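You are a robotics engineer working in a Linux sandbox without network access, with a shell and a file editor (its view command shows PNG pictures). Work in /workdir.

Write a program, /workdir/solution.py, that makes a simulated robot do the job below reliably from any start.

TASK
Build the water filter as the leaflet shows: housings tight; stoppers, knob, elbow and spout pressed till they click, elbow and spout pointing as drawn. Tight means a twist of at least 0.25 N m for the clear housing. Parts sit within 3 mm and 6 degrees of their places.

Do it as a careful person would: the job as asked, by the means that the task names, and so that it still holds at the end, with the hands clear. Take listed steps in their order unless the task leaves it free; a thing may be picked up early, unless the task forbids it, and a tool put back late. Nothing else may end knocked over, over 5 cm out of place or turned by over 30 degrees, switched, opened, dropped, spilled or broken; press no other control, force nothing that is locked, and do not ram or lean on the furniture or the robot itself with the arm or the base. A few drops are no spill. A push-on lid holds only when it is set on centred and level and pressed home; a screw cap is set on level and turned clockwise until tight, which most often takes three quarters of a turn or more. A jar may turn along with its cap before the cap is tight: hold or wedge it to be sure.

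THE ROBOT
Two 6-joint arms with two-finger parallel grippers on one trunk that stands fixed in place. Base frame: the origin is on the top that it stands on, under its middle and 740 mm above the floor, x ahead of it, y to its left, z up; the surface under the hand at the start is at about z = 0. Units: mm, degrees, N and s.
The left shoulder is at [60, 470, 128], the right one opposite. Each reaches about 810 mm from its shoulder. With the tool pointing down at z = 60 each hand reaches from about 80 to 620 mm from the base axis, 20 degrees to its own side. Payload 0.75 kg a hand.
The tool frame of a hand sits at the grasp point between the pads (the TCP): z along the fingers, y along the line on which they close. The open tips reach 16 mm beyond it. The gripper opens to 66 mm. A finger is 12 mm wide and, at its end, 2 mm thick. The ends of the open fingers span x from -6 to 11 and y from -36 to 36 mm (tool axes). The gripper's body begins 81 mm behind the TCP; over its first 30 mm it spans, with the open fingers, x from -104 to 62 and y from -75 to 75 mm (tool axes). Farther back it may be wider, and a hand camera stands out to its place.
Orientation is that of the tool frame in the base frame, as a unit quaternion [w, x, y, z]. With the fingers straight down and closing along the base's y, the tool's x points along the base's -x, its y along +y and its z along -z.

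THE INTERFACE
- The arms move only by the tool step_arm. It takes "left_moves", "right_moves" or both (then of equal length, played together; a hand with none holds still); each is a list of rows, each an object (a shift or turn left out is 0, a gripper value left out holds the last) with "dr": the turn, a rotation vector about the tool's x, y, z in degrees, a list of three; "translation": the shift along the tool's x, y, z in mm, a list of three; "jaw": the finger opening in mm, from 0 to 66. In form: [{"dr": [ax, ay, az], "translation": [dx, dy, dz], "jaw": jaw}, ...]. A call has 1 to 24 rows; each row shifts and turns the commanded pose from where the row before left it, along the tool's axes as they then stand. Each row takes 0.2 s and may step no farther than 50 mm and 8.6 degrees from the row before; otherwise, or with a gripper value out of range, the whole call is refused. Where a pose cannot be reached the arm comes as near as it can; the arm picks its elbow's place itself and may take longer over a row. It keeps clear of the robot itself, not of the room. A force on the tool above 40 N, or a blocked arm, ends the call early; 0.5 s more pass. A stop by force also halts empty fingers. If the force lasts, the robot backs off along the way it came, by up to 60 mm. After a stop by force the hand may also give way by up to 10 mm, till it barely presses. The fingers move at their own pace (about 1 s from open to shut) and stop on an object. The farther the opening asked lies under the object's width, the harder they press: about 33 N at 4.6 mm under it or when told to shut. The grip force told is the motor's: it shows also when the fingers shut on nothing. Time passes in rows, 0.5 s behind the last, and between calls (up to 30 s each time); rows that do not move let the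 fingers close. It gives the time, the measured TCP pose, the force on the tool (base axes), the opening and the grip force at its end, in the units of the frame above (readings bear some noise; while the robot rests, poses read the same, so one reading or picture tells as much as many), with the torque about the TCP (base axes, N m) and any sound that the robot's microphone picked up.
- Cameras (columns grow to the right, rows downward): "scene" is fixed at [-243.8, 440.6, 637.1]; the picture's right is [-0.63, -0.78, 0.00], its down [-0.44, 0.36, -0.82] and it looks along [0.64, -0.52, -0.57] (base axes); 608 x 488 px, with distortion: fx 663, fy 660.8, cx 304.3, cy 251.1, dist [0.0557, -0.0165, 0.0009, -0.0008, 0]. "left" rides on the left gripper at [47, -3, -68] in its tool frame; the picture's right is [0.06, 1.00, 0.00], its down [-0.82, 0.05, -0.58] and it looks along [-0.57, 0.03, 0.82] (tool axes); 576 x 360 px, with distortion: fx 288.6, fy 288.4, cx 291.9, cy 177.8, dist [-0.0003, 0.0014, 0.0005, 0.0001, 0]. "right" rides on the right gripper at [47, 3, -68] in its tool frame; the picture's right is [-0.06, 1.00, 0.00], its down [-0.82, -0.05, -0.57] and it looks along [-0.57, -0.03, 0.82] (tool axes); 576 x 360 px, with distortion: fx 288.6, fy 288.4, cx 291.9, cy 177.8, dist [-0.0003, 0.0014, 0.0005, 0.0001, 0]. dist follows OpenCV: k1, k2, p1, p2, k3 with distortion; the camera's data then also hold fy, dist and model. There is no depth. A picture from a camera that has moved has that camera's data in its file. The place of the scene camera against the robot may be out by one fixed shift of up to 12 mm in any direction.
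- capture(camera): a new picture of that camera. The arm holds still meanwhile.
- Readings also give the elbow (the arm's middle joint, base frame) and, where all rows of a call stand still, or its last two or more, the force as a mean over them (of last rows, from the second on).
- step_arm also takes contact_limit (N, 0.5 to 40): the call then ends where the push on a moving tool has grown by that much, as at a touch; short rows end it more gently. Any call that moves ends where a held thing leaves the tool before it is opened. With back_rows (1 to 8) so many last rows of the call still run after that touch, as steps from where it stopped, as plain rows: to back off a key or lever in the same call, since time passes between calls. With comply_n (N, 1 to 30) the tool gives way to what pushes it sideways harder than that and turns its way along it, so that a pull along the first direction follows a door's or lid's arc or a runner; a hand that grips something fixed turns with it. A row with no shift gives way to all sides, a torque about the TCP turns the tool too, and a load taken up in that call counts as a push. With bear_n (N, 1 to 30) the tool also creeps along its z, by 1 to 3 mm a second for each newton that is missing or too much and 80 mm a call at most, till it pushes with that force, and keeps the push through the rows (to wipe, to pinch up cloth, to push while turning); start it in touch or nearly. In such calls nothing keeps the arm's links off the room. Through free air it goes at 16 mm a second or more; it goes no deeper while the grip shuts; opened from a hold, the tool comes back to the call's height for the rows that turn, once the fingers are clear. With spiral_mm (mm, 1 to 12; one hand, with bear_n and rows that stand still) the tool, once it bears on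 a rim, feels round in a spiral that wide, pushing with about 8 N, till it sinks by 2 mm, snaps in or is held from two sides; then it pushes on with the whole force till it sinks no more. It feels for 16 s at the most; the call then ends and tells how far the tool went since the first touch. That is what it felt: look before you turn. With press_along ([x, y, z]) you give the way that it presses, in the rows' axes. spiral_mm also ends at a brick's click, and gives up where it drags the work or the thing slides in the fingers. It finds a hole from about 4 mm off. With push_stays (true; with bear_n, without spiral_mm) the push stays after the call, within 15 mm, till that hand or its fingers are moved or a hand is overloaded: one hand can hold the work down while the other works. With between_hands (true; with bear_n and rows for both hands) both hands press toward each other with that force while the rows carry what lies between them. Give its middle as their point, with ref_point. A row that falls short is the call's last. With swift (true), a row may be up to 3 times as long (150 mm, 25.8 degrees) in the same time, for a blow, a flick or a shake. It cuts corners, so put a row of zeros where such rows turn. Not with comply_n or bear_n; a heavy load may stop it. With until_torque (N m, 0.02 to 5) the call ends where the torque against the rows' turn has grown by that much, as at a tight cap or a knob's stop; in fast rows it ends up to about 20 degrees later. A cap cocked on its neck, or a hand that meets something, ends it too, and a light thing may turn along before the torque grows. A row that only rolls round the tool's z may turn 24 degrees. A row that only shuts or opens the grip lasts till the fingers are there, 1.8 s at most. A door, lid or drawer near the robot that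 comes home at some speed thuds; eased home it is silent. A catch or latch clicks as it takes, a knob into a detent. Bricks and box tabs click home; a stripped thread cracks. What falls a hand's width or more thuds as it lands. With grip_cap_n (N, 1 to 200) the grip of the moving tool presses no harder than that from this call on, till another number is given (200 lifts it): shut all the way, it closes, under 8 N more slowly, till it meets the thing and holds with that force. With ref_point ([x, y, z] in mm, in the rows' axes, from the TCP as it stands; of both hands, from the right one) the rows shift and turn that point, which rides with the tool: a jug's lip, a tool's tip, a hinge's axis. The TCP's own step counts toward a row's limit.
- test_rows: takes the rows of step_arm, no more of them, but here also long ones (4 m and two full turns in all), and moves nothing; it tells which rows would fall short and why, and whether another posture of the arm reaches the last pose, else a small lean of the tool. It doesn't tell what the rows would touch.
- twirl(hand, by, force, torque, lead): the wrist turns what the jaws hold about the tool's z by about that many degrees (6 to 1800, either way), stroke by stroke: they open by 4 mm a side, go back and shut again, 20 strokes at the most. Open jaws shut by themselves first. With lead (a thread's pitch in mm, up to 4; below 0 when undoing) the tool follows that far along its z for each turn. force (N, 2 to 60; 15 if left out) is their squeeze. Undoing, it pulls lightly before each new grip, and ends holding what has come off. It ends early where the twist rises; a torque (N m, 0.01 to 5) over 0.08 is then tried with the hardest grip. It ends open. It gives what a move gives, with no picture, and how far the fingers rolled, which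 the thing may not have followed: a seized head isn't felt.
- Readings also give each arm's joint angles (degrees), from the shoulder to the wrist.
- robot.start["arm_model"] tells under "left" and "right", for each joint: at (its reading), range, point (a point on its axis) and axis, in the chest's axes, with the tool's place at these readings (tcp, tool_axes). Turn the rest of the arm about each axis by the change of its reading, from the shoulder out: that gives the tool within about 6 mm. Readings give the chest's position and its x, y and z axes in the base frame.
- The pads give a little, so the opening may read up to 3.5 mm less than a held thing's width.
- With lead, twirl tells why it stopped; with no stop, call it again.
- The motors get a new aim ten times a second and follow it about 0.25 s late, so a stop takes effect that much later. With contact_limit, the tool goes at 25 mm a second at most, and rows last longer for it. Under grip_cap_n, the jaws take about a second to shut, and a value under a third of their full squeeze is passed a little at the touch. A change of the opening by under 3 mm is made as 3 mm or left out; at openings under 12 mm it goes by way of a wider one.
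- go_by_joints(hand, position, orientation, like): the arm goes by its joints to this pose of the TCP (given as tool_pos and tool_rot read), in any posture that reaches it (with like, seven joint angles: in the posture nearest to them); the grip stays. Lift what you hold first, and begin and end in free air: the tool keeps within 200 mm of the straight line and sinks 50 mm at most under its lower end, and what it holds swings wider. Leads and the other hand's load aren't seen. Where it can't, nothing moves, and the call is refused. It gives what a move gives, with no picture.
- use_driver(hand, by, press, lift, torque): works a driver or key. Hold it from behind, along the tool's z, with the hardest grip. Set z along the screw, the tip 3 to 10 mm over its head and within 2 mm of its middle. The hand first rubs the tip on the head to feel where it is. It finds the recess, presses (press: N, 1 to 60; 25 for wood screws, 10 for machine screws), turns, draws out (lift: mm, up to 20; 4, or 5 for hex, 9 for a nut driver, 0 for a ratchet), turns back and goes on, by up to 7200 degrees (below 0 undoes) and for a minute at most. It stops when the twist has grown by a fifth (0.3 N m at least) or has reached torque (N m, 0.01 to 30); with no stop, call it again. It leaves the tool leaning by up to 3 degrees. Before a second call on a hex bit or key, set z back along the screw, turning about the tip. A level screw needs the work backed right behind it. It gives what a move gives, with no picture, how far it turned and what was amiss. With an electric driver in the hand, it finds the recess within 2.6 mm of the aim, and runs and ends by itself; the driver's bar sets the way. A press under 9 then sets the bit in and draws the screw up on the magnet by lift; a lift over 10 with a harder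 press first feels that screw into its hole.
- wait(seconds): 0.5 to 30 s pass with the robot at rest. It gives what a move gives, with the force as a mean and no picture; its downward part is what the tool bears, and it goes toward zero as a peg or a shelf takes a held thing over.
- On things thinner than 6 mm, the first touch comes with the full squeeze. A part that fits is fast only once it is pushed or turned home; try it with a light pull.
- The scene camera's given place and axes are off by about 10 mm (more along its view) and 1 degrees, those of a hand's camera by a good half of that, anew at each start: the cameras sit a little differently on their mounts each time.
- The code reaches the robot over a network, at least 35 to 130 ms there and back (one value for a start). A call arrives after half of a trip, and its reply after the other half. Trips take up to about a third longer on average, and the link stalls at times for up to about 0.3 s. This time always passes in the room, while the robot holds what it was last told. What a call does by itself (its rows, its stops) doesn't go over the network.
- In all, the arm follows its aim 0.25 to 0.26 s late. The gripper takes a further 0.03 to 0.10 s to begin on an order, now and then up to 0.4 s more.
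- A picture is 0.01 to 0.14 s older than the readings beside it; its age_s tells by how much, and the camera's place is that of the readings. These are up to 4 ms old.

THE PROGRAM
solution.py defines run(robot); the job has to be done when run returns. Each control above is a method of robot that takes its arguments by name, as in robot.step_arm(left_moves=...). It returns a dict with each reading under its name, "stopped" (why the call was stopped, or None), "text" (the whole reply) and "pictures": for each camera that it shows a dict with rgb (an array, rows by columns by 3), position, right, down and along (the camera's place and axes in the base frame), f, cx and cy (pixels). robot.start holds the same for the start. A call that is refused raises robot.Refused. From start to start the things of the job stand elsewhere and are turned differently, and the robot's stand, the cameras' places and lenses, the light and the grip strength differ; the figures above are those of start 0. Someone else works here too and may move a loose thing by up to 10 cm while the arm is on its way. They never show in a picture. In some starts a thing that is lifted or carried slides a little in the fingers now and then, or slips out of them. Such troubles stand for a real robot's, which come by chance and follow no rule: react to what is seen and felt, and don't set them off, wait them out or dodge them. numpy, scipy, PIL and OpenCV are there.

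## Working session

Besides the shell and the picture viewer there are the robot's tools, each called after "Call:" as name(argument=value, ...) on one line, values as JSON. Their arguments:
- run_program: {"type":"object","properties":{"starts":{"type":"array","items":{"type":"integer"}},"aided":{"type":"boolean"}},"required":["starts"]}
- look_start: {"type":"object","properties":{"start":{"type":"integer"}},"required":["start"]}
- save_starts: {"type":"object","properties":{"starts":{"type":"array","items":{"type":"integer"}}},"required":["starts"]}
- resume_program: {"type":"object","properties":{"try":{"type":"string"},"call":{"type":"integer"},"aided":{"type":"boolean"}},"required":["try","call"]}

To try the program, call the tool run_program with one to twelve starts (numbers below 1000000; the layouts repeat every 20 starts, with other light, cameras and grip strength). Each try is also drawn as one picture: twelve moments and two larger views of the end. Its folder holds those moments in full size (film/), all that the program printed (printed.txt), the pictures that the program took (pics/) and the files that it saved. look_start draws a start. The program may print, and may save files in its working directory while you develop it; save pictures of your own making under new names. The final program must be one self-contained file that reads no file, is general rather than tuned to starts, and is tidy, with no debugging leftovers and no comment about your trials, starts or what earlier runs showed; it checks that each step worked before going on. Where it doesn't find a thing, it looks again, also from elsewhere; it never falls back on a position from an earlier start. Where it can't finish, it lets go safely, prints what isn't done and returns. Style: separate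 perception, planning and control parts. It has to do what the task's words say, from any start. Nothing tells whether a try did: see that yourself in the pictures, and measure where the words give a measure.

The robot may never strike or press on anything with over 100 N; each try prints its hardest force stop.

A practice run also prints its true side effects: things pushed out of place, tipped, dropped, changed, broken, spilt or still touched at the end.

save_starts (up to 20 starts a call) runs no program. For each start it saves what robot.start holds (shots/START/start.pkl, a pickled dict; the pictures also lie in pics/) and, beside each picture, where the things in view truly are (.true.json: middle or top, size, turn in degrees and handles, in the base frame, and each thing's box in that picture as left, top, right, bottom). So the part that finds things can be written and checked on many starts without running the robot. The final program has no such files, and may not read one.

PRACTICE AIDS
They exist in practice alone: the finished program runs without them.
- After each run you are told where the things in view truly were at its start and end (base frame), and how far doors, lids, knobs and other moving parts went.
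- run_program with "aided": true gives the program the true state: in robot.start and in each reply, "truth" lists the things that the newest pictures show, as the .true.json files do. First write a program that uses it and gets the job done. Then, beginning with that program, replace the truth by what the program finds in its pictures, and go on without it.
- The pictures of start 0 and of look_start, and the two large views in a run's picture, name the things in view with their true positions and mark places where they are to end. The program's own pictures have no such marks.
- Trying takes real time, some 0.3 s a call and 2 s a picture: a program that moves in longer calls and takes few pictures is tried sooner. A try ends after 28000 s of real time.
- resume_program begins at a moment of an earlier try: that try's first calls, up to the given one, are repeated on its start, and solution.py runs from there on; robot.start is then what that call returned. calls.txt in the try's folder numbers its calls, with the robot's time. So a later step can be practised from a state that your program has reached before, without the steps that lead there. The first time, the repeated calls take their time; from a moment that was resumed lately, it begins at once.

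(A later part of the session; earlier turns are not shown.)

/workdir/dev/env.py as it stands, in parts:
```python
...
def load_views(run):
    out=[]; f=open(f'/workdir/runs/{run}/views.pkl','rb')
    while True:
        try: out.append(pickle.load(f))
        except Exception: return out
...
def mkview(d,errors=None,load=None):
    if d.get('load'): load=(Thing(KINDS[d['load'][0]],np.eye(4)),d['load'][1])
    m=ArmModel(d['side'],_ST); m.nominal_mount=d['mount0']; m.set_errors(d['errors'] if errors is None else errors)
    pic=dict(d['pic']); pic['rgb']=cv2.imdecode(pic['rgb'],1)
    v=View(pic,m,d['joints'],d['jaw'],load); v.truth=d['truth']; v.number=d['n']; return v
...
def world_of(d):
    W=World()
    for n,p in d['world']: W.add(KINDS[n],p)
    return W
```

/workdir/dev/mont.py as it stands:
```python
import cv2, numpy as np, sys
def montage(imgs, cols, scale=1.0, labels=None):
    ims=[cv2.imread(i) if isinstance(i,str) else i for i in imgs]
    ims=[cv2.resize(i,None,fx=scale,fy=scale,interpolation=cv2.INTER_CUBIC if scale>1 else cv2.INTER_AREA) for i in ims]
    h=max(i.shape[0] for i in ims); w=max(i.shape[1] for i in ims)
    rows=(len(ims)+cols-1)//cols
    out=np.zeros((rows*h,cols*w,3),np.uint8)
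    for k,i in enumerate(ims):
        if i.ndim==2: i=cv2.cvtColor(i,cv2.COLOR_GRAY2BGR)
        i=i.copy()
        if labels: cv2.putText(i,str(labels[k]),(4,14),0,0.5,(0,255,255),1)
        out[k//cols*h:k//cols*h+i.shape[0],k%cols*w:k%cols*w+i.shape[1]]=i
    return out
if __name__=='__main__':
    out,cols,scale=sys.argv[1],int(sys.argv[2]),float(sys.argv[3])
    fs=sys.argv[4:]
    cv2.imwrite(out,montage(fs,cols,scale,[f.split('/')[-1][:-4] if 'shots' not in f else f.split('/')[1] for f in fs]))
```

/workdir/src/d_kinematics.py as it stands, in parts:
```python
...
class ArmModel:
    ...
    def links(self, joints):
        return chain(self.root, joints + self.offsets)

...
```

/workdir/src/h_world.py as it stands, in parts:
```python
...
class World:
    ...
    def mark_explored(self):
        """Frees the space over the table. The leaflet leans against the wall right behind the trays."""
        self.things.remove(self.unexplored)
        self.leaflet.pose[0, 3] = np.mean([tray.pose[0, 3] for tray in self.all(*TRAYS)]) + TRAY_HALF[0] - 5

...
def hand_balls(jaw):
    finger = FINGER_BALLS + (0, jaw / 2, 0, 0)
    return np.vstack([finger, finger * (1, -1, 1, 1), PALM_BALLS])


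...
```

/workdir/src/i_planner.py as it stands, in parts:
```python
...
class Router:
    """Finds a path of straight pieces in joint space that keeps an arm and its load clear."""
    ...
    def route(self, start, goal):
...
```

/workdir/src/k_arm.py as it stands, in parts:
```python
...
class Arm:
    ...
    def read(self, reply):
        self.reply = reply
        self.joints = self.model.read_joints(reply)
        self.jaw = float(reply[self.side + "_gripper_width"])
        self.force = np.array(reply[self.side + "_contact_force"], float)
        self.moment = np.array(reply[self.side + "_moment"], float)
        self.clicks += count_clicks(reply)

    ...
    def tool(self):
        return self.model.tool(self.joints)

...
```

```bash
cd /workdir; stat -c '%y' runs/030*/log.txt; for s in 0 3 8; do echo == $s; sed -n '/EXAMINE.*elbow/,$p' runs/030_start$s/log.txt | grep -v "socket\|find v" | cut -c1-150 | sed 's/  */ /g'; done
```

```text
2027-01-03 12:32:00.092059533 +0000
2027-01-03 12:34:12.379276875 +0000
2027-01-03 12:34:26.003277450 +0000
== 0
[156] EXAMINE True elbow [ 382.3 -364.2 13. ] y177 t90 TRUE [ 384. -361. 12.] y178.0 t90
[156] MOVE elbow [ 382.3 -364.2 13. ] y177 t90 right w35 lean-80 cost30.2 -> [ 228. -149.1 9. ] d4.0,0.0 292s
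[160] track v36 q1.06 n198 [0.3 0.1 0.6] [0.2 0.3 0.7]
[168] grip jaw 33.7 33.2 off [-0.1 -0.1 0.9] TRUE [ 384. -362. 12.] y178.0 t90
[174] inhand v37 q0.94 n208 [-0.3 -0.2 -0. ] [ 0.4 0.8 -0.4]
[181] bear 7.0 [ 226.9 -150. 7.8] f [ 1. 1.3 11.5]
[181] lower ok [-1.1 -0.9 -1.2] f [ 1. 1.3 11.5]
[185] track v38 q1.13 n196 [-0.6 -0.5 -2.2] [-2.9 3. -0.1]
[185] put elbow [ 209.4 -140.5 7.3] y-90 t87 sure TRUE [ 210. -140. 8.] y-90.0 t90
[185] MOVE elbow [ 209.4 -140.5 7.3] y-90 t87 right w35 lean-40 cost21.6 -> [ 390.3 -382.9 3. ] d0.0,16.0 346s
[188] track v39 q1.09 n165 [-0. -0.7 -0.1] [-0.5 -0.5 -0.7]
[192] grip jaw 33.6 32.8 off [-0.5 -0.2 -0. ] TRUE [ 210. -140. 8.] y-90.0 t90
[197] inhand v40 q1.23 n171 [-0.7 0.7 -0.2] [0.4 0.5 0.8]
[207] bear 7.0 [ 392.4 -381.2 5.2] f [ 1.1 -0.3 8. ]
[207] lower ok [1.9 1.3 2.2] f [ 1.1 -0.3 8. ]
[211] track v41 q1.16 n161 [2.6 1.5 2.5] [-0.1 -1.6 1. ]
[211] put elbow [ 385.9 -390.3 21. ] y60 t0 UNSURE TRUE [ 390. -386. 24.] y60.0 t0
[220] EXAMINE True elbow [ 388.1 -388.8 22.4] y60 t0 TRUE [ 390. -386. 24.] y60.0 t0
[220] MOVE elbow [ 388.1 -388.8 22.4] y60 t0 right w18 lean-10 cost11.5 -> [ 445.2 -232.4 32.5] d12.0,12.0 406s
[224] track v45 q1.40 n161 [-0. -0.4 0.8] [ 0.2 -0.1 0.1]
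[228] grip jaw 16.6 32.9 off [0.4 0.1 1.2] TRUE [ 390. -387. 24.] y60.0 t1
[232] inhand v46 q1.33 n134 [0.3 0.3 0.5] [ 0.2 -0.4 -0.2]
[241] bear 7.0 [ 445. -232. 34.9] f [ 2.4 1.1 13.1]
[241] lower ok [0.2 0.5 2.6] f [ 2.4 1.1 13.1]
[242] bear 12.0 [ 445.2 -232. 34.7] f [-3. -0.5 14.4]
[243] << heard: snap
[243] bear 17.0 [ 444.8 -232.2 33.6] f [ 1.6 1.7 19.8]
[247] track v47 q1.21 n176 [-0.2 0. 1.3] [ 0.2 -0.1 0.5]
[247] put elbow [ 447.6 -241.1 51.6] y110 t0 sure TRUE [ 449. -238. 52.] y110.0 t0
[247] MOVE spout [ 406.9 -495.8 78.2] y-90 t4 right w9 lean-10 cost13.2 -> [366.6 -9.8 34.3] d16.0,16.0 436s
[252] track v48 q1.46 n208 [ 0.5 0.6 -0.1] [ 0.3 0.1 -0.5]
[256] grip jaw 8.3 33.0 off [ 0.2 -0.3 0.4] 
[261] inhand v49 q1.18 n243 [-0.9 -0.1 -0.4] [-0.1 0.9 1.3]
[272] bear 7.0 [364.5 -13.4 42.8] f [-4.4 -5.7 -1.2]
[273] bear 7.0 [364.4 -13.4 37.8] f [0.6 2. 3.3]
[274] inhand v50 q1.10 n252 [ 0.8 3.5 -0.1] [ 1.5 -0.3 -4.9]
[274] lower ok [-0.9 -0.2 3.8] f [0.6 2. 3.3]
[278] track v51 q1.15 n186 [ 0.3 -1.7 -0.1] [ 0.2 -1.2 -0.9]
[278] put spout [380. -49.4 107.9] y109 t0 UNSURE 
[286] EXAMINE True spout [372.8 -54.8 108.1] y101 t4 
[286] FAILURE Failure('the spout does not click') ['_make_fast']
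[294] EXAMINE True spout [372.7 -54.3 108.3] y101 t4 
[294] MOVE spout [372.7 -54.3 108.3] y101 t4 left w9 lean20 cost6.8 -> [366.1 -9.7 34.3] d16.0,16.0 514s
[298] track v58 q1.21 n282 [ 1.4 0. -0.7] [-0.3 -0.5 0.2]
[306] grip jaw 8.3 32.9 off [-0.3 -0.1 -0.8] 
[310] inhand v59 q1.25 n272 [ 0.2 -0.9 -0.3] [-1.1 -0.3 0.1]
[320] bear 7.0 [366.2 -9.3 36.3] f [ 5.5 -5.7 12.4]
[320] lower ok [-0.3 0.2 2.6] f [ 5.5 -5.7 12.4]
[321] bear 12.0 [366.2 -8.5 36.2] f [ 6.8 -9.4 16. ]
[322] bear 17.0 [366.1 -7.9 35.9] f [ 6.8 -9.4 20.8]
[323] << heard: snap
[323] bear 22.0 [366.1 -7.5 34.8] f [ 3.2 -7.8 19.8]
[327] track v60 q1.06 n335 [-0.4 0. -0.1] [ 0. -0.2 -0.3]
[327] put spout [379.5 -49.3 107.5] y109 t0 sure 
[328] END 564s cpu 173s views 61
== 3
[187] EXAMINE True elbow [ 414.8 -294.3 13. ] y-54 t90 TRUE [ 415. -293. 12.] y-52.0 t90
[187] MOVE elbow [ 414.8 -294.3 13. ] y-54 t90 right w15 lean20 cost52.6 -> [ 229. -108.1 9. ] d12.0,0.0 378s
[191] track v38 q0.70 n166 [0. 1.2 1.1] [-2.2 -2.5 1.8]
[195] grip jaw 14.2 28.7 off [-0.7 -0. 0.9] TRUE [ 415. -293. 12.] y-50.0 t90
[199] inhand v39 q1.12 n128 [ 0.5 0.8 -0.5] [ 1.2 -0.8 0.3]
[206] bear 7.0 [ 227.9 -110.5 7.9] f [0.8 0.7 9.6]
[206] lower ok [-1.1 -2.4 -1.1] f [0.8 0.7 9.6]
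[210] track v40 q1.19 n164 [-1.1 -2.3 0.5] [ 4.1 -2. 0.8]
[210] put elbow [ 239.2 -127.1 8.7] y61 t90 sure TRUE [ 240. -125. 8.] y61.0 t90
[210] MOVE elbow [ 239.2 -127.1 8.7] y61 t90 right w35 lean-40 cost41.6 -> [ 389.9 -278.6 5.3] d0.0,16.0 421s
[215] track v41 q1.21 n164 [ 0.3 -0.1 -0. ] [-0.3 -0.1 -0.8]
[222] grip jaw 33.9 29.1 off [ 0.2 0.4 -1.1] TRUE [ 237. -125. 9.] y57.0 t90
[227] inhand v42 q1.11 n183 [-0.6 -0.3 -1.1] [ 0.2 0.1 -0.1]
[237] bear 7.0 [ 385.3 -279.1 8.9] f [2.8 1.7 5.1]
[238] bear 7.0 [ 385.1 -279.1 5.3] f [0.3 1.5 8.8]
[238] lower ok [-3. -1. 0.1] f [0.3 1.5 8.8]
[242] track v43 q1.18 n173 [-2.1 -0.1 -0.4] [ 0.2 -0.3 -0.5]
[242] put elbow [ 381.3 -286.1 22.8] y60 t0 sure TRUE [ 382. -283. 24.] y60.0 t0
[242] MOVE elbow [ 381.3 -286.1 22.8] y60 t0 right w18 lean0 cost31.3 -> [ 389.9 -278.6 5.3] d16.0,16.0 469s
[248] track v44 q1.29 n186 [ 0.2 -0.4 0.3] [ 0.1 0.1 -0.2]
[252] grip jaw 16.5 29.2 off [ 0.1 -0. 0.3] TRUE [ 381. -283. 24.] y60.0 t0
[256] inhand v45 q1.16 n159 [ 0.1 -0. -0.6] [ 0.2 -0.1 0.1]
[270] bear 7.0 [ 385.1 -279. 6.7] f [2.6 0.7 4.5]
[270] lower ok [-0.1 -0.1 1.8] f [2.6 0.7 4.5]
[274] track v46 q1.27 n185 [-0.6 -0.1 -0.1] [ 0. -0.1 -0.9]
[274] put elbow [ 391.5 -273.3 22.8] y-141 t0 sure TRUE [ 391. -271. 24.] y-140.0 t0
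[274] MOVE elbow [ 391.5 -273.3 22.8] y-141 t0 right w35 lean60 cost23.3 -> [118.9 -25.1 9. ] d16.0,0.0 522s
[279] track v47 q0.85 n218 [-0.2 0.2 -0.2] [-0.3 0.1 0.1]
[284] grip jaw 33.6 28.9 off [ 0.4 -0. -0.2] TRUE [ 391. -271. 24.] y-140.0 t0
[291] inhand v48 q0.92 n221 [ 0.4 0.1 -0.3] [-0.6 -0. 0.7]
[298] bear 7.0 [119. -25.7 9.7] f [ 4. 14.3 13. ]
[298] lower ok [ 0.1 -0.5 0.7] f [ 4. 14.3 13. ]
[302] track v49 q0.92 n206 [ 0.2 -0.5 0.4] [ 0.1 -0.3 0.5]
[302] put elbow [120. -5.5 9.4] y-29 t90 sure TRUE [120. -3. 8.] y-31.0 t90
[302] MOVE elbow [120. -5.5 9.4] y-29 t90 left w35 lean50 cost11.4 -> [478. 13.8 32.5] d0.0,12.0 572s
[307] track v50 q0.98 n180 [-0.9 0.9 0.4] [-0. -0.2 -1. ]
[312] grip jaw 33.9 29.3 off [-0.3 0. 0.7] TRUE [120. -4. 9.] y-31.0 t90
[317] inhand v51 q0.86 n184 [-0.5 0.3 0.4] [-0.4 1.1 0. ]
[330] bear 7.0 [476.9 13.3 34.6] f [ 2.8 -1.4 11.8]
[330] lower ok [-0.2 0.2 1.5] f [ 2.8 -1.4 11.8]
[331] bear 12.0 [476.8 13.8 34.3] f [-1.3 -0.7 14.2]
[332] << heard: snap
[332] bear 17.0 [476.9 14. 33.1] f [ 7.9 -6.6 17. ]
[336] track v52 q0.93 n153 [ 0.1 0.6 -0.1] [ 0.1 0.3 -0.2]
[336] put elbow [486.2 11.9 50.9] y169 t0 sure TRUE [485. 14. 52.] y168.0 t0
[336] MOVE spout [ 408.3 -392.8 78.2] y-90 t3 right w9 lean30 cost8.7 -> [245.6 59.3 34.3] d16.0,16.0 620s
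[341] track v53 q1.19 n471 [-3.1 -0. 0.2] [ 0.1 -0.2 0.2]
[345] grip jaw 8.4 29.0 off [-0.6 0.3 -1.1] TRUE [ 405. -393. 82.] y-90.0 t1
[350] inhand v54 q1.07 n357 [-2.4 0.8 -2.2] [ 0.2 0.7 -2.1]
[362] bear 7.0 [246.1 58.4 36.5] f [1.1 1.3 5.5]
[363] bear 7.0 [246.3 59.2 36.2] f [ 2.1 14.6 14.2]
[363] lower ok [-0.4 -0.2 1.5] f [ 2.1 14.6 14.2]
[364] bear 12.0 [246.1 59.1 36.1] f [ 0.8 -0.7 13.5]
[365] << heard: snap
[365] bear 17.0 [246.1 59.3 35.1] f [ 2.9 10.9 20.5]
[369] track v55 q1.19 n438 [-0.5 -0.1 0.3] [ 0.1 0. -0.3]
[369] put spout [287.4 50.8 108.9] y169 t0 sure TRUE [286. 53. 110.] y169.0 t0
[371] << right hand out of reach, approached as far as the arm can: row 18 (row 18: the arm can't take that pose from this posture; short by 21.0 mm a
[371] END 677s cpu 197s views 56
== 8
[119] EXAMINE True elbow [ 418.3 -310.5 13. ] y75 t90 TRUE [ 419. -305. 12.] y77.0 t90
[119] MOVE housing [ 496. -321.2 72.2] y180 t0 right w48.5 lean10 cost6.4 -> [165. 100. 0.] d0.0,0.0 249s
[124] track v29 q1.32 n533 [-0.3 0.8 0.2] [ 0.7 -0.2 -0. ]
[131] grip jaw 49.8 32.4 off [-0.2 -0.3 -0.5] TRUE [ 497. -315. 72.] y-90.0 t1
[134] << stopped in row 1 (right hand): the held thing left the tool; the commanded pose is now the measured one
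[134] FAILURE Lost('the housing is not where it was') ['put', 'travel', 'follow', 'drive', 'send']
[150] EXAMINE True housing [ 488.3 -308.1 72.3] y120 t0 TRUE [ 489. -303. 72.] y-86.0 t0
[150] MOVE housing [ 488.3 -308.1 72.3] y120 t0 right w48.5 lean10 cost6.4 -> [165. 100. 0.] d4.0,0.0 334s
[154] track v36 q1.28 n530 [-0.3 0.5 -0. ] [0.4 0.4 0. ]
[158] grip jaw 49.6 32.9 off [-0.7 0.3 1.6] TRUE [ 489. -303. 72.] y-86.0 t0
[165] inhand v37 q0.99 n754 [ -1.4 -4.5 -11.9] [-2.5 0.6 -0. ]
[176] bear 7.0 [164.6 99.6 -2.4] f [-1.4 -8.5 5.2]
[176] lower ok [-0.4 -0.4 -2.4] f [-1.4 -8.5 5.2]
[180] track v38 q1.15 n462 [-0.4 -1.7 -2.3] [-1.6 -0.2 0. ]
[180] put housing [165. 100. 68.] y-105 t0 UNSURE TRUE [162. 104. 68.] y19.0 t0
[180] MOVE elbow [ 418.3 -310.5 13. ] y75 t90 right w35 lean-90 cost26.3 -> [ 170.9 -173. 9. ] d0.0,0.0 392s
[185] track v39 q0.94 n190 [-0.3 -0.4 0.6] [ 0.3 -0.2 1.1]
[190] grip jaw 33.9 32.9 off [ 0. -0. -0.7] TRUE [ 419. -305. 12.] y77.0 t90
[196] inhand v40 q0.90 n207 [-0.3 0.3 0.4] [ 0.3 0.6 -0.4]
[206] bear 7.0 [ 170.1 -173.8 7.5] f [0.3 2.3 6.1]
[206] lower ok [-0.8 -0.8 -1.5] f [0.3 2.3 6.1]
[210] track v41 q1.12 n201 [-1. -0.7 -3.1] [ 3.6 1.2 -0.2]
[210] put elbow [ 179.1 -155.8 6.9] y180 t86 sure TRUE [ 178. -153. 8.] y-179.0 t90
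[210] MOVE elbow [ 179.1 -155.8 6.9] y180 t86 right w35 lean-40 cost18.3 -> [ 392.4 -335.2 3.5] d0.0,16.0 445s
[214] track v42 q1.25 n164 [ 0.1 -0.9 0.4] [-2. 2.7 0.3]
[218] grip jaw 33.6 33.1 off [-0.9 0.1 0.4] TRUE [ 178. -154. 8.] y-180.0 t90
[224] inhand v43 q0.96 n168 [-0. -0.3 -0.3] [ 0.3 -0.3 0.2]
[236] bear 7.0 [ 392.9 -334.8 4.9] f [ 1.7 1.1 12. ]
[236] lower ok [ 0.2 -0.2 1.5] f [ 1.7 1.1 12. ]
[240] track v44 q1.15 n157 [ 0.1 -0.1 0.7] [-0.1 -0.2 0.1]
[240] put elbow [ 384.2 -331.5 22.1] y-20 t0 sure TRUE [ 385. -327. 24.] y-20.0 t0
[240] MOVE elbow [ 384.2 -331.5 22.1] y-20 t0 right w18 lean-20 cost7.9 -> [ 375.1 -209.7 32.5] d12.0,12.0 504s
[244] track v45 q1.21 n133 [-0. 0.1 0.7] [ 0.1 0.1 -0.6]
[248] grip jaw 16.5 33.0 off [-0.3 -0. 1.2] TRUE [ 385. -327. 24.] y-20.0 t0
[254] inhand v46 q1.41 n232 [-0.1 0.4 0.8] [0.4 0.2 0.3]
[261] bear 7.0 [ 375.2 -209.9 38.9] f [3.2 2.8 5.2]
[262] bear 7.0 [ 375.1 -209.9 35.9] f [2.9 2.3 3.9]
[263] inhand v47 q1.44 n232 [-0.1 -0. 0. ] [-0.1 0.2 0.1]
[263] lower BLOCKED [-0.6 -0.6 4.1] f [2.9 2.3 3.9]
[265] inhand v48 q1.39 n209 [ 0.2 -0.2 0. ] [-0.3 -0.2 9.3]
[276] bear 7.0 [ 375.4 -209.3 34.7] f [0.3 1.6 7.9]
[276] lower ok [0.1 0.2 2.6] f [0.3 1.6 7.9]
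[277] bear 12.0 [ 374.7 -209.6 34.5] f [0. 2.1 8.5]
[278] bear 17.0 [ 374.8 -209.5 34.2] f [ 3.2 2.6 16. ]
[279] bear 22.0 [ 374.8 -209.6 33.9] f [ 5.4 4.8 17.5]
[280] << heard: snap
[280] bear 26.0 [ 375.4 -209.7 33.1] f [10. 5.9 23.5]
[284] track v49 q1.10 n135 [-0.3 -0.4 0.6] [-0.1 -0. 1.4]
[284] put elbow [ 376.1 -218.9 50.7] y97 t0 sure TRUE [ 376. -214. 52.] y98.0 t0
[284] MOVE spout [ 408.2 -449. 78.5] y-91 t4 right w9 lean-20 cost13.3 -> [350.6 25.2 34.3] d16.0,16.0 552s
[289] track v50 q1.43 n205 [-0.4 0.2 0.1] [0.1 0.3 0.1]
[293] grip jaw 8.4 32.6 off [ 0.4 -0.2 1.3] 
[298] inhand v51 q1.37 n58 [ 0. -0.2 0.6] [-0.3 -0.1 -0.9]
[312] bear 7.0 [354.5 26.1 35.7] f [-0.8 -2. 7.4]
[312] lower ok [-0.5 0.1 2. ] f [-0.8 -2. 7.4]
[316] track v52 q1.29 n192 [-0.8 -1.6 0. ] [-0.1 -0.2 0.3]
[316] put spout [357.8 -17.4 107.7] y95 t0 sure 
[316] FAILURE Failure('the spout does not click') ['_make_fast']
[324] EXAMINE True spout [358.2 -19.6 106.2] y95 t4 
[324] MOVE spout [358.2 -19.6 106.2] y95 t4 left w9 lean20 cost6.7 -> [355. 26. 34.3] d16.0,16.0 612s
[328] track v56 q1.06 n426 [0.6 0.5 0.2] [-0.2 0.1 -1.2]
[337] grip jaw 8.4 33.5 off [ 0.2 -0.1 -1.8] 
[341] inhand v57 q1.16 n316 [0.1 0.1 0.2] [-0.4 -0.1 -0.1]
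[351] bear 7.0 [354. 28.1 46.5] f [-6.7 6.1 -0.4]
[352] bear 7.0 [354.4 28.5 42.4] f [ 1.4 -3.2 5.4]
[353] inhand v58 q1.18 n315 [ 0.5 -0.4 0.2] [-0.5 -0.5 -0.1]
[353] lower BLOCKED [-0.2 2.2 8.3] f [ 1.4 -3.2 5.4]
[355] inhand v59 q1.14 n317 [-0.4 -0.2 -0. ] [-0.2 0.4 0.2]
[366] bear 7.0 [354.4 28.3 38.7] f [ 2.6 -4.6 4.1]
[367] bear 7.0 [354.6 27.9 35.7] f [ 1.9 -2.8 8.1]
[367] lower ok [-0.5 1.9 1.4] f [ 1.9 -2.8 8.1]
[368] << heard: snap
[368] bear 12.0 [354.6 28.1 34.7] f [ 8.4 -11.2 16.2]
[372] track v60 q1.13 n377 [-0.3 1. -0.7] [ 0.1 -0.5 1.3]
[372] put spout [358.7 -14.9 107.5] y96 t1 sure 
[373] END 674s cpu 218s views 61
```

```bash
cd /workdir && sed -n '/MOVE drip/,/EXAMINE.*elbow/p' runs/030_start3/log.txt | grep -v "bear" | cut -c1-150 | sed 's/  */ /g' | head -40; grep "^\[227\]\|^\[256\]" runs/030_start3/log.txt; tail -4 runs/030_start3/calls.txt | cut -c1-300; python3 - <<'E'
exec(open('/workdir/dev/env.py').read())
for d in load_views('030_start3')[19:44]:
    print(d['n'],d['call'],[t['centre'][:2] for t in d['truth'] if 'housing' in t['name'] and t['centre'][1]>-300],end=';')
E
```

```text
[49] MOVE drip catcher [ 322.6 -359.3 14. ] y-28 t0 right w46 lean-10 cost14.8 -> [120. 70. 0.] d0.0,0.0 128s
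[52] track v20 q1.23 n275 [ 0.5 0.5 -0.1] [-0. -0.1 -0.4]
[58] grip jaw 44.9 28.8 off [ 0. -0. 0.9] TRUE [ 323. -357. 14.] y152.0 t0
[65] inhand v21 q1.28 n403 [ 0.2 -0.1 -0.1] [ 0.1 -0.3 -0.1]
[70] lower ok [0.3 2. 0.8] f [ 3.3 15. 13.5]
[74] track v22 q1.17 n336 [0.5 1.5 0.6] [ 0. -0.4 -0.3]
[74] put drip catcher [120.5 71.5 10.8] y180 t0 sure TRUE [120. 73. 10.] y0.0 t0
[74] MOVE drip catcher [120.5 71.5 10.8] y180 t0 left w46 lean-10 cost8.4 -> [332.6 42.8 35.1] d0.0,8.0 192s
[80] track v23 q1.08 n374 [-0.7 0.9 0.6] [-0.1 0.5 -0.3]
[85] grip jaw 44.9 29.0 off [ 1.2 -0.1 1.7] TRUE [119. 73. 10.] y0.0 t0
[92] inhand v24 q1.31 n390 [ 0.3 -0.2 -0.5] [ 0. -0. -0.1]
[92] socket 0.69 n267 [-0.6 -0.3 0.9] [-0.1 0. -0.1]
[103] lower ok [-0.9 0.6 -0.1] f [-1. -1.9 12. ]
[107] track v25 q1.29 n433 [-0.8 -1.1 -0.1] [-0.3 -0.3 0. ]
[107] put drip catcher [331.5 42.8 42.1] y-11 t0 sure TRUE [331. 45. 42.] y169.0 t0
[107] MOVE knob [ 352.1 -280.6 12.7] y180 t0 right w29.5 lean0 cost12.9 -> [165. 40. 0.] d0.0,0.0 237s
[112] track v26 q0.98 n123 [0.8 0.2 1.2] [ 0. 0.5 -0. ]
[117] grip jaw 28.7 29.0 off [ 0.6 -0. -0.3] TRUE [ 352. -278. 13.] y77.0 t0
[123] inhand v27 q0.95 n133 [ 0.3 -0.2 -0.1] [ 0.1 -0.2 0. ]
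[131] lower ok [1.3 0. 1.9] f [ 1. -1.1 8.7]
[135] track v28 q1.05 n126 [ 1.5 -0.1 2.4] [0.7 0.5 0. ]
[135] put knob [165. 40. 8.8] y-30 t0 UNSURE TRUE [165. 42. 9.] y47.0 t0
[145] find v31 r30 knob ['0.92 [165.7 40.3 8.8] y-30 t0']
[145] EXAMINE True knob [165.7 40.3 8.8] y-30 t0 TRUE [165. 42. 9.] y47.0 t0
[145] MOVE knob [165.7 40.3 8.8] y-30 t0 left w29.5 lean-10 cost6.7 -> [412.4 26.4 37.6] d0.0,12.0 310s
[150] track v32 q1.07 n105 [-0.3 0.5 2.6] [ 0.9 1.9 -0. ]
[157] grip jaw 28.7 28.9 off [0.8 0. 0.6] TRUE [166. 43. 9.] y47.0 t0
[164] inhand v33 q0.83 n99 [-0. 0. -1.1] [-0.6 0.1 0. ]
[164] socket 0.76 n230 [ 0.8 0.3 -0.2] [-0. 0.1 0.1]
[172] lower ok [-0.4 0.2 1.2] f [ 8.1 -10.4 14.2]
[173] << heard: snap
[177] track v34 q1.06 n113 [-0.7 0.1 0.6] [ 0.4 0.1 -0. ]
[177] put knob [412.5 26.7 46.9] y-86 t0 sure TRUE [412. 29. 46.] y-9.0 t0
[187] find v37 r30 elbow ['0.82 [ 414.8 -294.3 13. ] y-54 t90']
[187] EXAMINE True elbow [ 414.8 -294.3 13. ] y-54 t90 TRUE [ 415. -293. 12.] y-52.0 t90
[227]   inhand v42 q1.11 n183 [-0.6 -0.3 -1.1] [ 0.2  0.1 -0.1]
[227]   socket 0.75 n43 [-1.9  0.5 -0. ] [-0. -0.  0.]
[256]   inhand v45 q1.16 n159 [ 0.1 -0.  -0.6] [ 0.2 -0.1  0.1]
[256]   socket 0.82 n116 [-4.8 -0.4 -0.4] [-0.  0. -0.]
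368 669.9 s step_arm
369 670.0 s capture
370 672.6 s step_arm
371 677.1 s step_arm
19 49 [[493.0, -261.0]];20 52 [[493.0, -261.0]];21 65 [[493.0, -261.0]];22 74 [[493.0, -261.0]];23 80 [[493.0, -261.0]];24 92 [[493.0, -261.0]];25 107 [[493.0, -261.0]];26 112 [[493.0, -261.0]];27 123 [[493.0, -261.0]];28 135 [[493.0, -261.0]];29 140 [[493.0, -261.0]];30 142 [[493.0, -261.0]];31 145 [[493.0, -261.0]];32 150 [[493.0, -261.0]];33 164 [[493.0, -261.0]];34 177 [[493.0, -261.0]];35 181 [[493.0, -261.0]];36 184 [[493.0, -261.0]];37 187 [[493.0, -261.0]];38 191 [[493.0, -261.0]];39 199 [[490.0, -261.0]];40 210 [[490.0, -261.0]];41 215 [[490.0, -261.0]];42 227 [[490.0, -261.0]];43 242 [[489.0, -260.0]];
```

```bash
cd /workdir && python3 - <<'E'
exec(open('/workdir/dev/env.py').read())
np.set_printoptions(precision=0)
d=load_views('030_start3')[55]; v=mkview(d); W=world_of(d); W.mark_explored()
print(v.joints, v.model.limits.T); p=Router(W,v.model,hand_balls(v.jaw)).route(v.joints,PARKED); print(np.array(p))
for q in np.linspace(p[-2] if len(p)>1 else v.joints,p[-1],8): print(q, v.model.tool(q)[:3,3], v.model.links(q)[4][:3,3]-v.model.root[:3,3])
E
```

```text
[ 82.  45.  43. -27.  94.  90.] [[-175. -104.    2. -175. -105. -175.]
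 [ 175.   70.  178.  175.  126.  175.]]
[[ 82.  46.  35. -27.  99.  86.]
 [ 42. -31.  52.  -1. 105.  33.]
 [ 82.   6.  35. -27.  99.  86.]
 [  2. -19.  64.  -1. 120.   0.]
 [  0. -25.  85.   0. 105.   0.]]
[  2. -19.  64.  -1. 120.   0.] [ 280. -472.  450.] [169.  10. 516.]
[  1. -20.  67.  -1. 118.   0.] [ 283. -473.  442.] [172.  10. 507.]
[  1. -21.  70.  -1. 116.   0.] [ 287. -474.  433.] [175.   9. 498.]
[  1. -22.  73.  -1. 114.   0.] [ 290. -474.  423.] [178.   9. 489.]
[  1. -23.  76.  -0. 111.   0.] [ 292. -475.  414.] [181.   8. 479.]
[  0. -23.  79.  -0. 109.   0.] [ 294. -476.  404.] [183.   7. 469.]
[  0. -24.  82.  -0. 107.   0.] [ 296. -476.  393.] [185.   6. 459.]
[  0. -25.  85.   0. 105.   0.] [ 298. -477.  383.] [187.   6. 448.]
```

Call:
run_program(starts=[2,5,9,13,17,18], aided=true)

```text
start 2: the program ran to its end; ended at 941 s after 526 calls; force stops 7, the hardest at 40 N; side effects: filter housing2 is still touched; picture: runs/031_start2/film.png
truly, at the start (base frame, mm): filter base middle [378.0, -105.0, 33.0], turned 3.0 degrees; seal ring middle [303.0, 331.0, 14.0], turned -87.0 degrees; sediment cartridge middle [488.0, 172.0, 49.0], turned -87.0 degrees; seal ring middle [307.0, 247.0, 14.0], turned -87.0 degrees; carbon cartridge middle [480.0, 340.0, 49.0], turned -87.0 degrees; seal ring middle [311.0, 163.0, 14.0], turned -87.0 degrees; ceramic cartridge middle [484.0, 256.0, 49.0], turned -87.0 degrees; drip catcher middle [309.0, -410.0, 14.0], turned -17.0 degrees; green stopper middle [400.0, 336.0, 13.0], turned -87.0 degrees; clear housing middle [496.0, -316.0, 72.0], turned -90.0 degrees; green stopper middle [320.0, 98.0, 12.0], turned -175.0 degrees; clear housing middle [496.0, -400.0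, 72.0], turned -90.0 degrees; green stopper middle [428.0, 227.0, 13.0], turned -122.0 degrees; clear housing middle [496.0, -484.0, 72.0], turned -90.0 degrees; inlet elbow middle [423.0, -283.0, 14.0], turned -17.0 degrees; valve knob middle [313.0, -325.0, 13.0], turned -90.0 degrees
truly, at the end (base frame, mm): filter base middle [353.0, -65.0, 33.0], turned 130.0 degrees; seal ring middle [326.0, -86.0, 35.0], turned -152.0 degrees; sediment cartridge middle [388.0, -159.0, 94.0], turned -32.0 degrees; seal ring middle [388.0, -159.0, 34.0], turned 178.0 degrees; carbon cartridge middle [225.0, -211.0, 17.0], turned -115.0 degrees; seal ring middle [266.0, -12.0, 35.0], turned 58.0 degrees; ceramic cartridge middle [266.0, -13.0, 94.0], turned -109.0 degrees; drip catcher middle [309.0, -410.0, 14.0], turned -17.0 degrees; green stopper middle [183.0, -192.0, 17.0], turned -115.0 degrees; clear housing middle [496.0, -316.0, 72.0], turned -90.0 degrees; green stopper middle [266.0, -13.0, 140.0], turned 162.0 degrees; clear housing middle [297.0, -173.0, 68.0], turned -58.0 degrees; clear housing middle [388.0, -159.0, 105.0], turned -74.0 degrees; inlet elbow middle [423.0, -283.0, 14.0], turned -17.0 degrees; valve knob middle [313.0, -325.0, 13.0], turned -90.0 degrees; spout middle [410.0, -444.0, 80.0], turned -90.0 degrees
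Stopped: the right arm stopped: stopped in row 3 (right hand): the force on the tool passed its limit at 40 N (the readings are from after the stop); the commanded pose is now the measured one. Not mounted: housing, housing, housing, drip catcher, knob, elbow, spout.

start 5: the program ran to its end; ended at 1182 s after 607 calls; force stops 0; side effects: none; picture: runs/031_start5/film.png
truly, at the start (base frame, mm): filter base middle [309.0, -67.0, 33.0], turned 5.0 degrees; seal ring middle [316.0, 324.0, 14.0], turned -90.0 degrees; sediment cartridge middle [493.0, 156.0, 49.0], turned -90.0 degrees; seal ring middle [316.0, 240.0, 14.0], turned -90.0 degrees; carbon cartridge middle [493.0, 324.0, 49.0], turned -90.0 degrees; seal ring middle [316.0, 156.0, 14.0], turned -90.0 degrees; ceramic cartridge middle [493.0, 240.0, 49.0], turned -90.0 degrees; drip catcher middle [313.0, -455.0, 14.0], turned 139.0 degrees; green stopper middle [413.0, 324.0, 13.0], turned -90.0 degrees; clear housing middle [496.0, -316.0, 72.0], turned -90.0 degrees; green stopper middle [393.0, 91.0, 12.0], turned 176.0 degrees; clear housing middle [496.0, -400.0, 72.0], turned -90.0 degrees; green stopper middle [390.0, 198.0, 13.0], turned 164.0 degrees; clear housing middle [496.0, -484.0, 72.0], turned -90.0 degrees; inlet elbow middle [393.0, -322.0, 24.0], turned -90.0 degrees; valve knob middle [347.0, -333.0, 13.0], turned 7.0 degrees
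truly, at the end (base frame, mm): filter base middle [308.0, -65.0, 33.0], turned 5.0 degrees; seal ring middle [400.0, -25.0, 35.0], turned 95.0 degrees; sediment cartridge middle [211.0, -39.0, 94.0], turned -100.0 degrees; seal ring middle [210.0, -39.0, 34.0], turned 49.0 degrees; carbon cartridge middle [305.0, -31.0, 94.0], turned -115.0 degrees; seal ring middle [306.0, -32.0, 35.0], turned -99.0 degrees; ceramic cartridge middle [400.0, -23.0, 94.0], turned -130.0 degrees; drip catcher middle [313.0, -455.0, 14.0], turned 139.0 degrees; green stopper middle [305.0, -31.0, 140.0], turned 125.0 degrees; clear housing middle [496.0, -316.0, 72.0], turned -90.0 degrees; green stopper middle [400.0, -23.0, 140.0], turned 49.0 degrees; clear housing middle [496.0, -400.0, 72.0], turned -90.0 degrees; clear housing middle [211.0, -39.0, 105.0], turned -122.0 degrees; inlet elbow middle [393.0, -322.0, 24.0], turned -90.0 degrees; valve knob middle [347.0, -333.0, 13.0], turned 7.0 degrees; spout middle [410.0, -444.0, 80.0], turned -90.0 degrees
Stopped: the housing is lost. Not mounted: housing, housing, housing, drip catcher, knob, elbow, spout.

start 9: the program ran to its end; ended at 1213 s after 701 calls; force stops 7, the hardest at 54 N; side effects: filter housing0 is still touched; picture: runs/031_start9/film.png
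truly, at the start (base frame, mm): filter base middle [326.0, -167.0, 33.0], turned -157.0 degrees; seal ring middle [316.0, 274.0, 14.0], turned -90.0 degrees; sediment cartridge middle [493.0, 106.0, 49.0], turned -90.0 degrees; seal ring middle [316.0, 190.0, 14.0], turned -90.0 degrees; carbon cartridge middle [493.0, 274.0, 49.0], turned -90.0 degrees; seal ring middle [316.0, 106.0, 14.0], turned -90.0 degrees; ceramic cartridge middle [493.0, 190.0, 49.0], turned -90.0 degrees; drip catcher middle [306.0, -509.0, 14.0], turned -130.0 degrees; green stopper middle [413.0, 274.0, 13.0], turned -90.0 degrees; clear housing middle [483.0, -360.0, 72.0], turned -88.0 degrees; green stopper middle [388.0, 72.0, 13.0], turned 80.0 degrees; clear housing middle [485.0, -444.0, 72.0], turned -88.0 degrees; green stopper middle [353.0, 42.0, 9.0], turned -103.0 degrees; clear housing middle [488.0, -528.0, 72.0], turned -88.0 degrees; inlet elbow middle [317.0, -423.0, 12.0], turned 150.0 degrees; valve knob middle [412.0, -365.0, 13.0], turned -83.0 degrees
truly, at the end (base frame, mm): filter base middle [213.0, -94.0, 33.0], turned 33.0 degrees; seal ring middle [275.0, -14.0, 35.0], turned 168.0 degrees; sediment cartridge middle [115.0, -117.0, 94.0], turned 108.0 degrees; seal ring middle [195.0, -66.0, 35.0], turned -162.0 degrees; carbon cartridge middle [195.0, -66.0, 94.0], turned 124.0 degrees; seal ring middle [116.0, -116.0, 35.0], turned 137.0 degrees; ceramic cartridge middle [275.0, -14.0, 94.0], turned -28.0 degrees; drip catcher middle [306.0, -509.0, 14.0], turned -130.0 degrees; green stopper middle [275.0, -14.0, 140.0], turned -58.0 degrees; clear housing middle [195.0, -65.0, 106.0], turned -145.0 degrees; green stopper middle [195.0, -66.0,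 140.0], turned -20.0 degrees; clear housing middle [275.0, -14.0, 105.0], turned 148.0 degrees; clear housing middle [115.0, -117.0, 105.0], turned 14.0 degrees; inlet elbow middle [317.0, -423.0, 12.0], turned 150.0 degrees; valve knob middle [412.0, -365.0, 13.0], turned -83.0 degrees; spout middle [401.0, -490.0, 80.0], turned -88.0 degrees
Stopped: the right arm stopped: stopped in row 1 (right hand): the force on the tool passed its limit at 47 N (the readings are from after the stop); the commanded pose is now the measured one. Not mounted: housing, drip catcher, knob, elbow, spout.

start 13: the program ran to its end; ended at 944 s after 520 calls; force stops 6, the hardest at 40 N; side effects: filter housing2 is still touched; picture: runs/031_start13/film.png
truly, at the start (base frame, mm): filter base middle [355.0, -145.0, 33.0], turned 173.0 degrees; seal ring middle [299.0, 319.0, 14.0], turned -87.0 degrees; sediment cartridge middle [485.0, 161.0, 49.0], turned -87.0 degrees; seal ring middle [303.0, 235.0, 14.0], turned -87.0 degrees; carbon cartridge middle [475.0, 329.0, 49.0], turned -87.0 degrees; seal ring middle [308.0, 152.0, 14.0], turned -87.0 degrees; ceramic cartridge middle [480.0, 245.0, 49.0], turned -87.0 degrees; drip catcher middle [313.0, -440.0, 14.0], turned -90.0 degrees; green stopper middle [396.0, 325.0, 13.0], turned -87.0 degrees; clear housing middle [496.0, -316.0, 72.0], turned -90.0 degrees; green stopper middle [421.0, 208.0, 13.0], turned 97.0 degrees; clear housing middle [496.0, -400.0, 72.0], turned -90.0 degrees; green stopper middle [395.0, 125.0, 13.0], turned 91.0 degrees; clear housing middle [496.0, -484.0, 72.0], turned -90.0 degrees; inlet elbow middle [353.0, -369.0, 12.0], turned 39.0 degrees; valve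 knob middle [416.0, -315.0, 13.0], turned 120.0 degrees
truly, at the end (base frame, mm): filter base middle [409.0, -188.0, 77.0], turned 45.0 degrees; seal ring middle [387.0, -163.0, 79.0], turned -133.0 degrees; sediment cartridge middle [337.0, -214.0, 165.0], turned 32.0 degrees; seal ring middle [451.0, -100.0, 50.0], turned 64.0 degrees; carbon cartridge middle [400.0, -152.0, 136.0], turned -179.0 degrees; seal ring middle [322.0, -227.0, 108.0], turned 123.0 degrees; ceramic cartridge middle [465.0, -88.0, 107.0], turned 0.0 degrees; drip catcher middle [313.0, -440.0, 14.0], turned -90.0 degrees; green stopper middle [476.0, -79.0, 151.0], turned -30.0 degrees; clear housing middle [251.0, 13.0, 68.0], turned -91.0 degrees; green stopper middle [411.0, -143.0, 180.0], turned -159.0 degrees; clear housing middle [496.0, -400.0, 72.0], turned -90.0 degrees; clear housing middle [338.0, -213.0, 175.0], turned 47.0 degrees; inlet elbow middle [353.0, -369.0, 12.0], turned 39.0 degrees; valve knob middle [416.0, -315.0, 13.0], turned 120.0 degrees; spout middle [410.0, -444.0, 80.0], turned -90.0 degrees
Stopped: the right arm stopped: stopped in row 2 (right hand): the force on the tool passed its limit at 40 N (the readings are from after the stop); the commanded pose is now the measured one. Not mounted: housing, housing, housing, drip catcher, knob, elbow, spout.

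start 17: the program ran to its end; ended at 864 s after 506 calls; force stops 4, the hardest at 40 N; side effects: none; picture: runs/031_start17/film.png
truly, at the start (base frame, mm): filter base middle [272.0, -12.0, 33.0], turned 0.0 degrees; seal ring middle [262.0, 371.0, 14.0], turned -92.0 degrees; sediment cartridge middle [433.0, 196.0, 49.0], turned -92.0 degrees; seal ring middle [259.0, 287.0, 14.0], turned -92.0 degrees; carbon cartridge middle [439.0, 364.0, 49.0], turned -92.0 degrees; seal ring middle [256.0, 203.0, 14.0], turned -92.0 degrees; ceramic cartridge middle [436.0, 280.0, 49.0], turned -92.0 degrees; drip catcher middle [292.0, -350.0, 14.0], turned 111.0 degrees; green stopper middle [359.0, 367.0, 13.0], turned -92.0 degrees; clear housing middle [446.0, -266.0, 72.0], turned -90.0 degrees; green stopper middle [383.0, 221.0, 13.0], turned -90.0 degrees; clear housing middle [446.0, -350.0, 72.0], turned -90.0 degrees; green stopper middle [326.0, 219.0, 13.0], turned -72.0 degrees; clear housing middle [446.0, -434.0, 72.0], turned -90.0 degrees; inlet elbow middle [386.0, -246.0, 12.0], turned -120.0 degrees; spout middle [360.0, -394.0, 80.0], turned -90.0 degrees
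truly, at the end (base frame, mm): filter base middle [340.0, -91.0, 33.0], turned 24.0 degrees; seal ring middle [415.0, -23.0, 35.0], turned 112.0 degrees; sediment cartridge middle [240.0, -98.0, 94.0], turned -98.0 degrees; seal ring middle [241.0, -98.0, 35.0], turned 67.0 degrees; carbon cartridge middle [327.0, -61.0, 94.0], turned 88.0 degrees; seal ring middle [327.0, -60.0, 35.0], turned 127.0 degrees; ceramic cartridge middle [414.0, -23.0, 94.0], turned -98.0 degrees; green stopper middle [414.0, -23.0, 140.0], turned 82.0 degrees; clear housing middle [295.0, -221.0, 68.0], turned -34.0 degrees; clear housing middle [451.0, -367.0, 72.0], turned -86.0 degrees; green stopper middle [327.0, -61.0, 140.0], turned 138.0 degrees; clear housing middle [239.0, -98.0, 105.0], turned -109.0 degrees; inlet elbow middle [385.0, -267.0, 12.0], turned -117.0 degrees; valve knob middle [264.0, -267.0, 13.0], turned 45.0 degrees; spout middle [369.0, -417.0, 80.0], turned -86.0 degrees; parts tray middle [354.0, -374.0, 12.0], turned -86.0 degrees
Stopped: the right arm stopped: stopped in row 4 (right hand): the force on the tool passed its limit at 40 N (the readings are from after the stop); the commanded pose is now the measured one. Not mounted: housing, housing, housing, drip catcher, knob, elbow, spout.

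start 18: the program ran to its end; ended at 1768 s after 924 calls; force stops 0; side effects: none; picture: runs/031_start18/film.png
truly, at the start (base frame, mm): filter base middle [368.0, -138.0, 33.0], turned -78.0 degrees; seal ring middle [254.0, 310.0, 14.0], turned -89.0 degrees; sediment cartridge middle [433.0, 145.0, 49.0], turned -89.0 degrees; seal ring middle [255.0, 226.0, 14.0], turned -89.0 degrees; carbon cartridge middle [431.0, 313.0, 49.0], turned -89.0 degrees; seal ring middle [256.0, 142.0, 14.0], turned -89.0 degrees; ceramic cartridge middle [432.0, 229.0, 49.0], turned -89.0 degrees; drip catcher middle [263.0, -490.0, 14.0], turned -90.0 degrees; green stopper middle [351.0, 312.0, 13.0], turned -89.0 degrees; clear housing middle [446.0, -366.0, 72.0], turned -90.0 degrees; green stopper middle [376.0, 217.0, 13.0], turned -94.0 degrees; clear housing middle [446.0, -450.0, 72.0], turned -90.0 degrees; green stopper middle [342.0, 83.0, 9.0], turned 79.0 degrees; clear housing middle [446.0, -534.0, 72.0], turned -90.0 degrees; inlet elbow middle [315.0, -507.0, 12.0], turned -64.0 degrees; valve knob middle [296.0, -379.0, 13.0], turned -81.0 degrees
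truly, at the end (base frame, mm): filter base middle [340.0, -166.0, 33.0], turned 4.0 degrees; seal ring middle [432.0, -124.0, 35.0], turned -71.0 degrees; sediment cartridge middle [242.0, -139.0, 94.0], turned -134.0 degrees; carbon cartridge middle [337.0, -132.0, 94.0], turned -71.0 degrees; seal ring middle [336.0, -131.0, 35.0], turned 20.0 degrees; ceramic cartridge middle [432.0, -125.0, 94.0], turned 38.0 degrees; drip catcher middle [263.0, -490.0, 14.0], turned -90.0 degrees; clear housing middle [446.0, -366.0, 72.0], turned -90.0 degrees; green stopper middle [432.0, -125.0, 140.0], turned 93.0 degrees; clear housing middle [337.0, -132.0, 105.0], turned -76.0 degrees; clear housing middle [242.0, -139.0, 105.0], turned -91.0 degrees; valve knob middle [296.0, -379.0, 13.0], turned -81.0 degrees; spout middle [360.0, -494.0, 80.0], turned -90.0 degrees; parts tray middle [348.0, -450.0, 12.0], turned -90.0 degrees; red towel middle [449.0, 540.0, 23.0], its own corners [[488.0, 570.0, 6.0], [494.0, 657.0, 15.0], [461.0, 527.0, 56.0], [371.0, 423.0, 1.0]], 20% lying open; parts tray middle [337.0, 228.0, 6.0], turned -89.0 degrees
Stopped: the left arm stopped: out of reach. Not mounted: housing, housing, drip catcher, knob, elbow, spout.
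```

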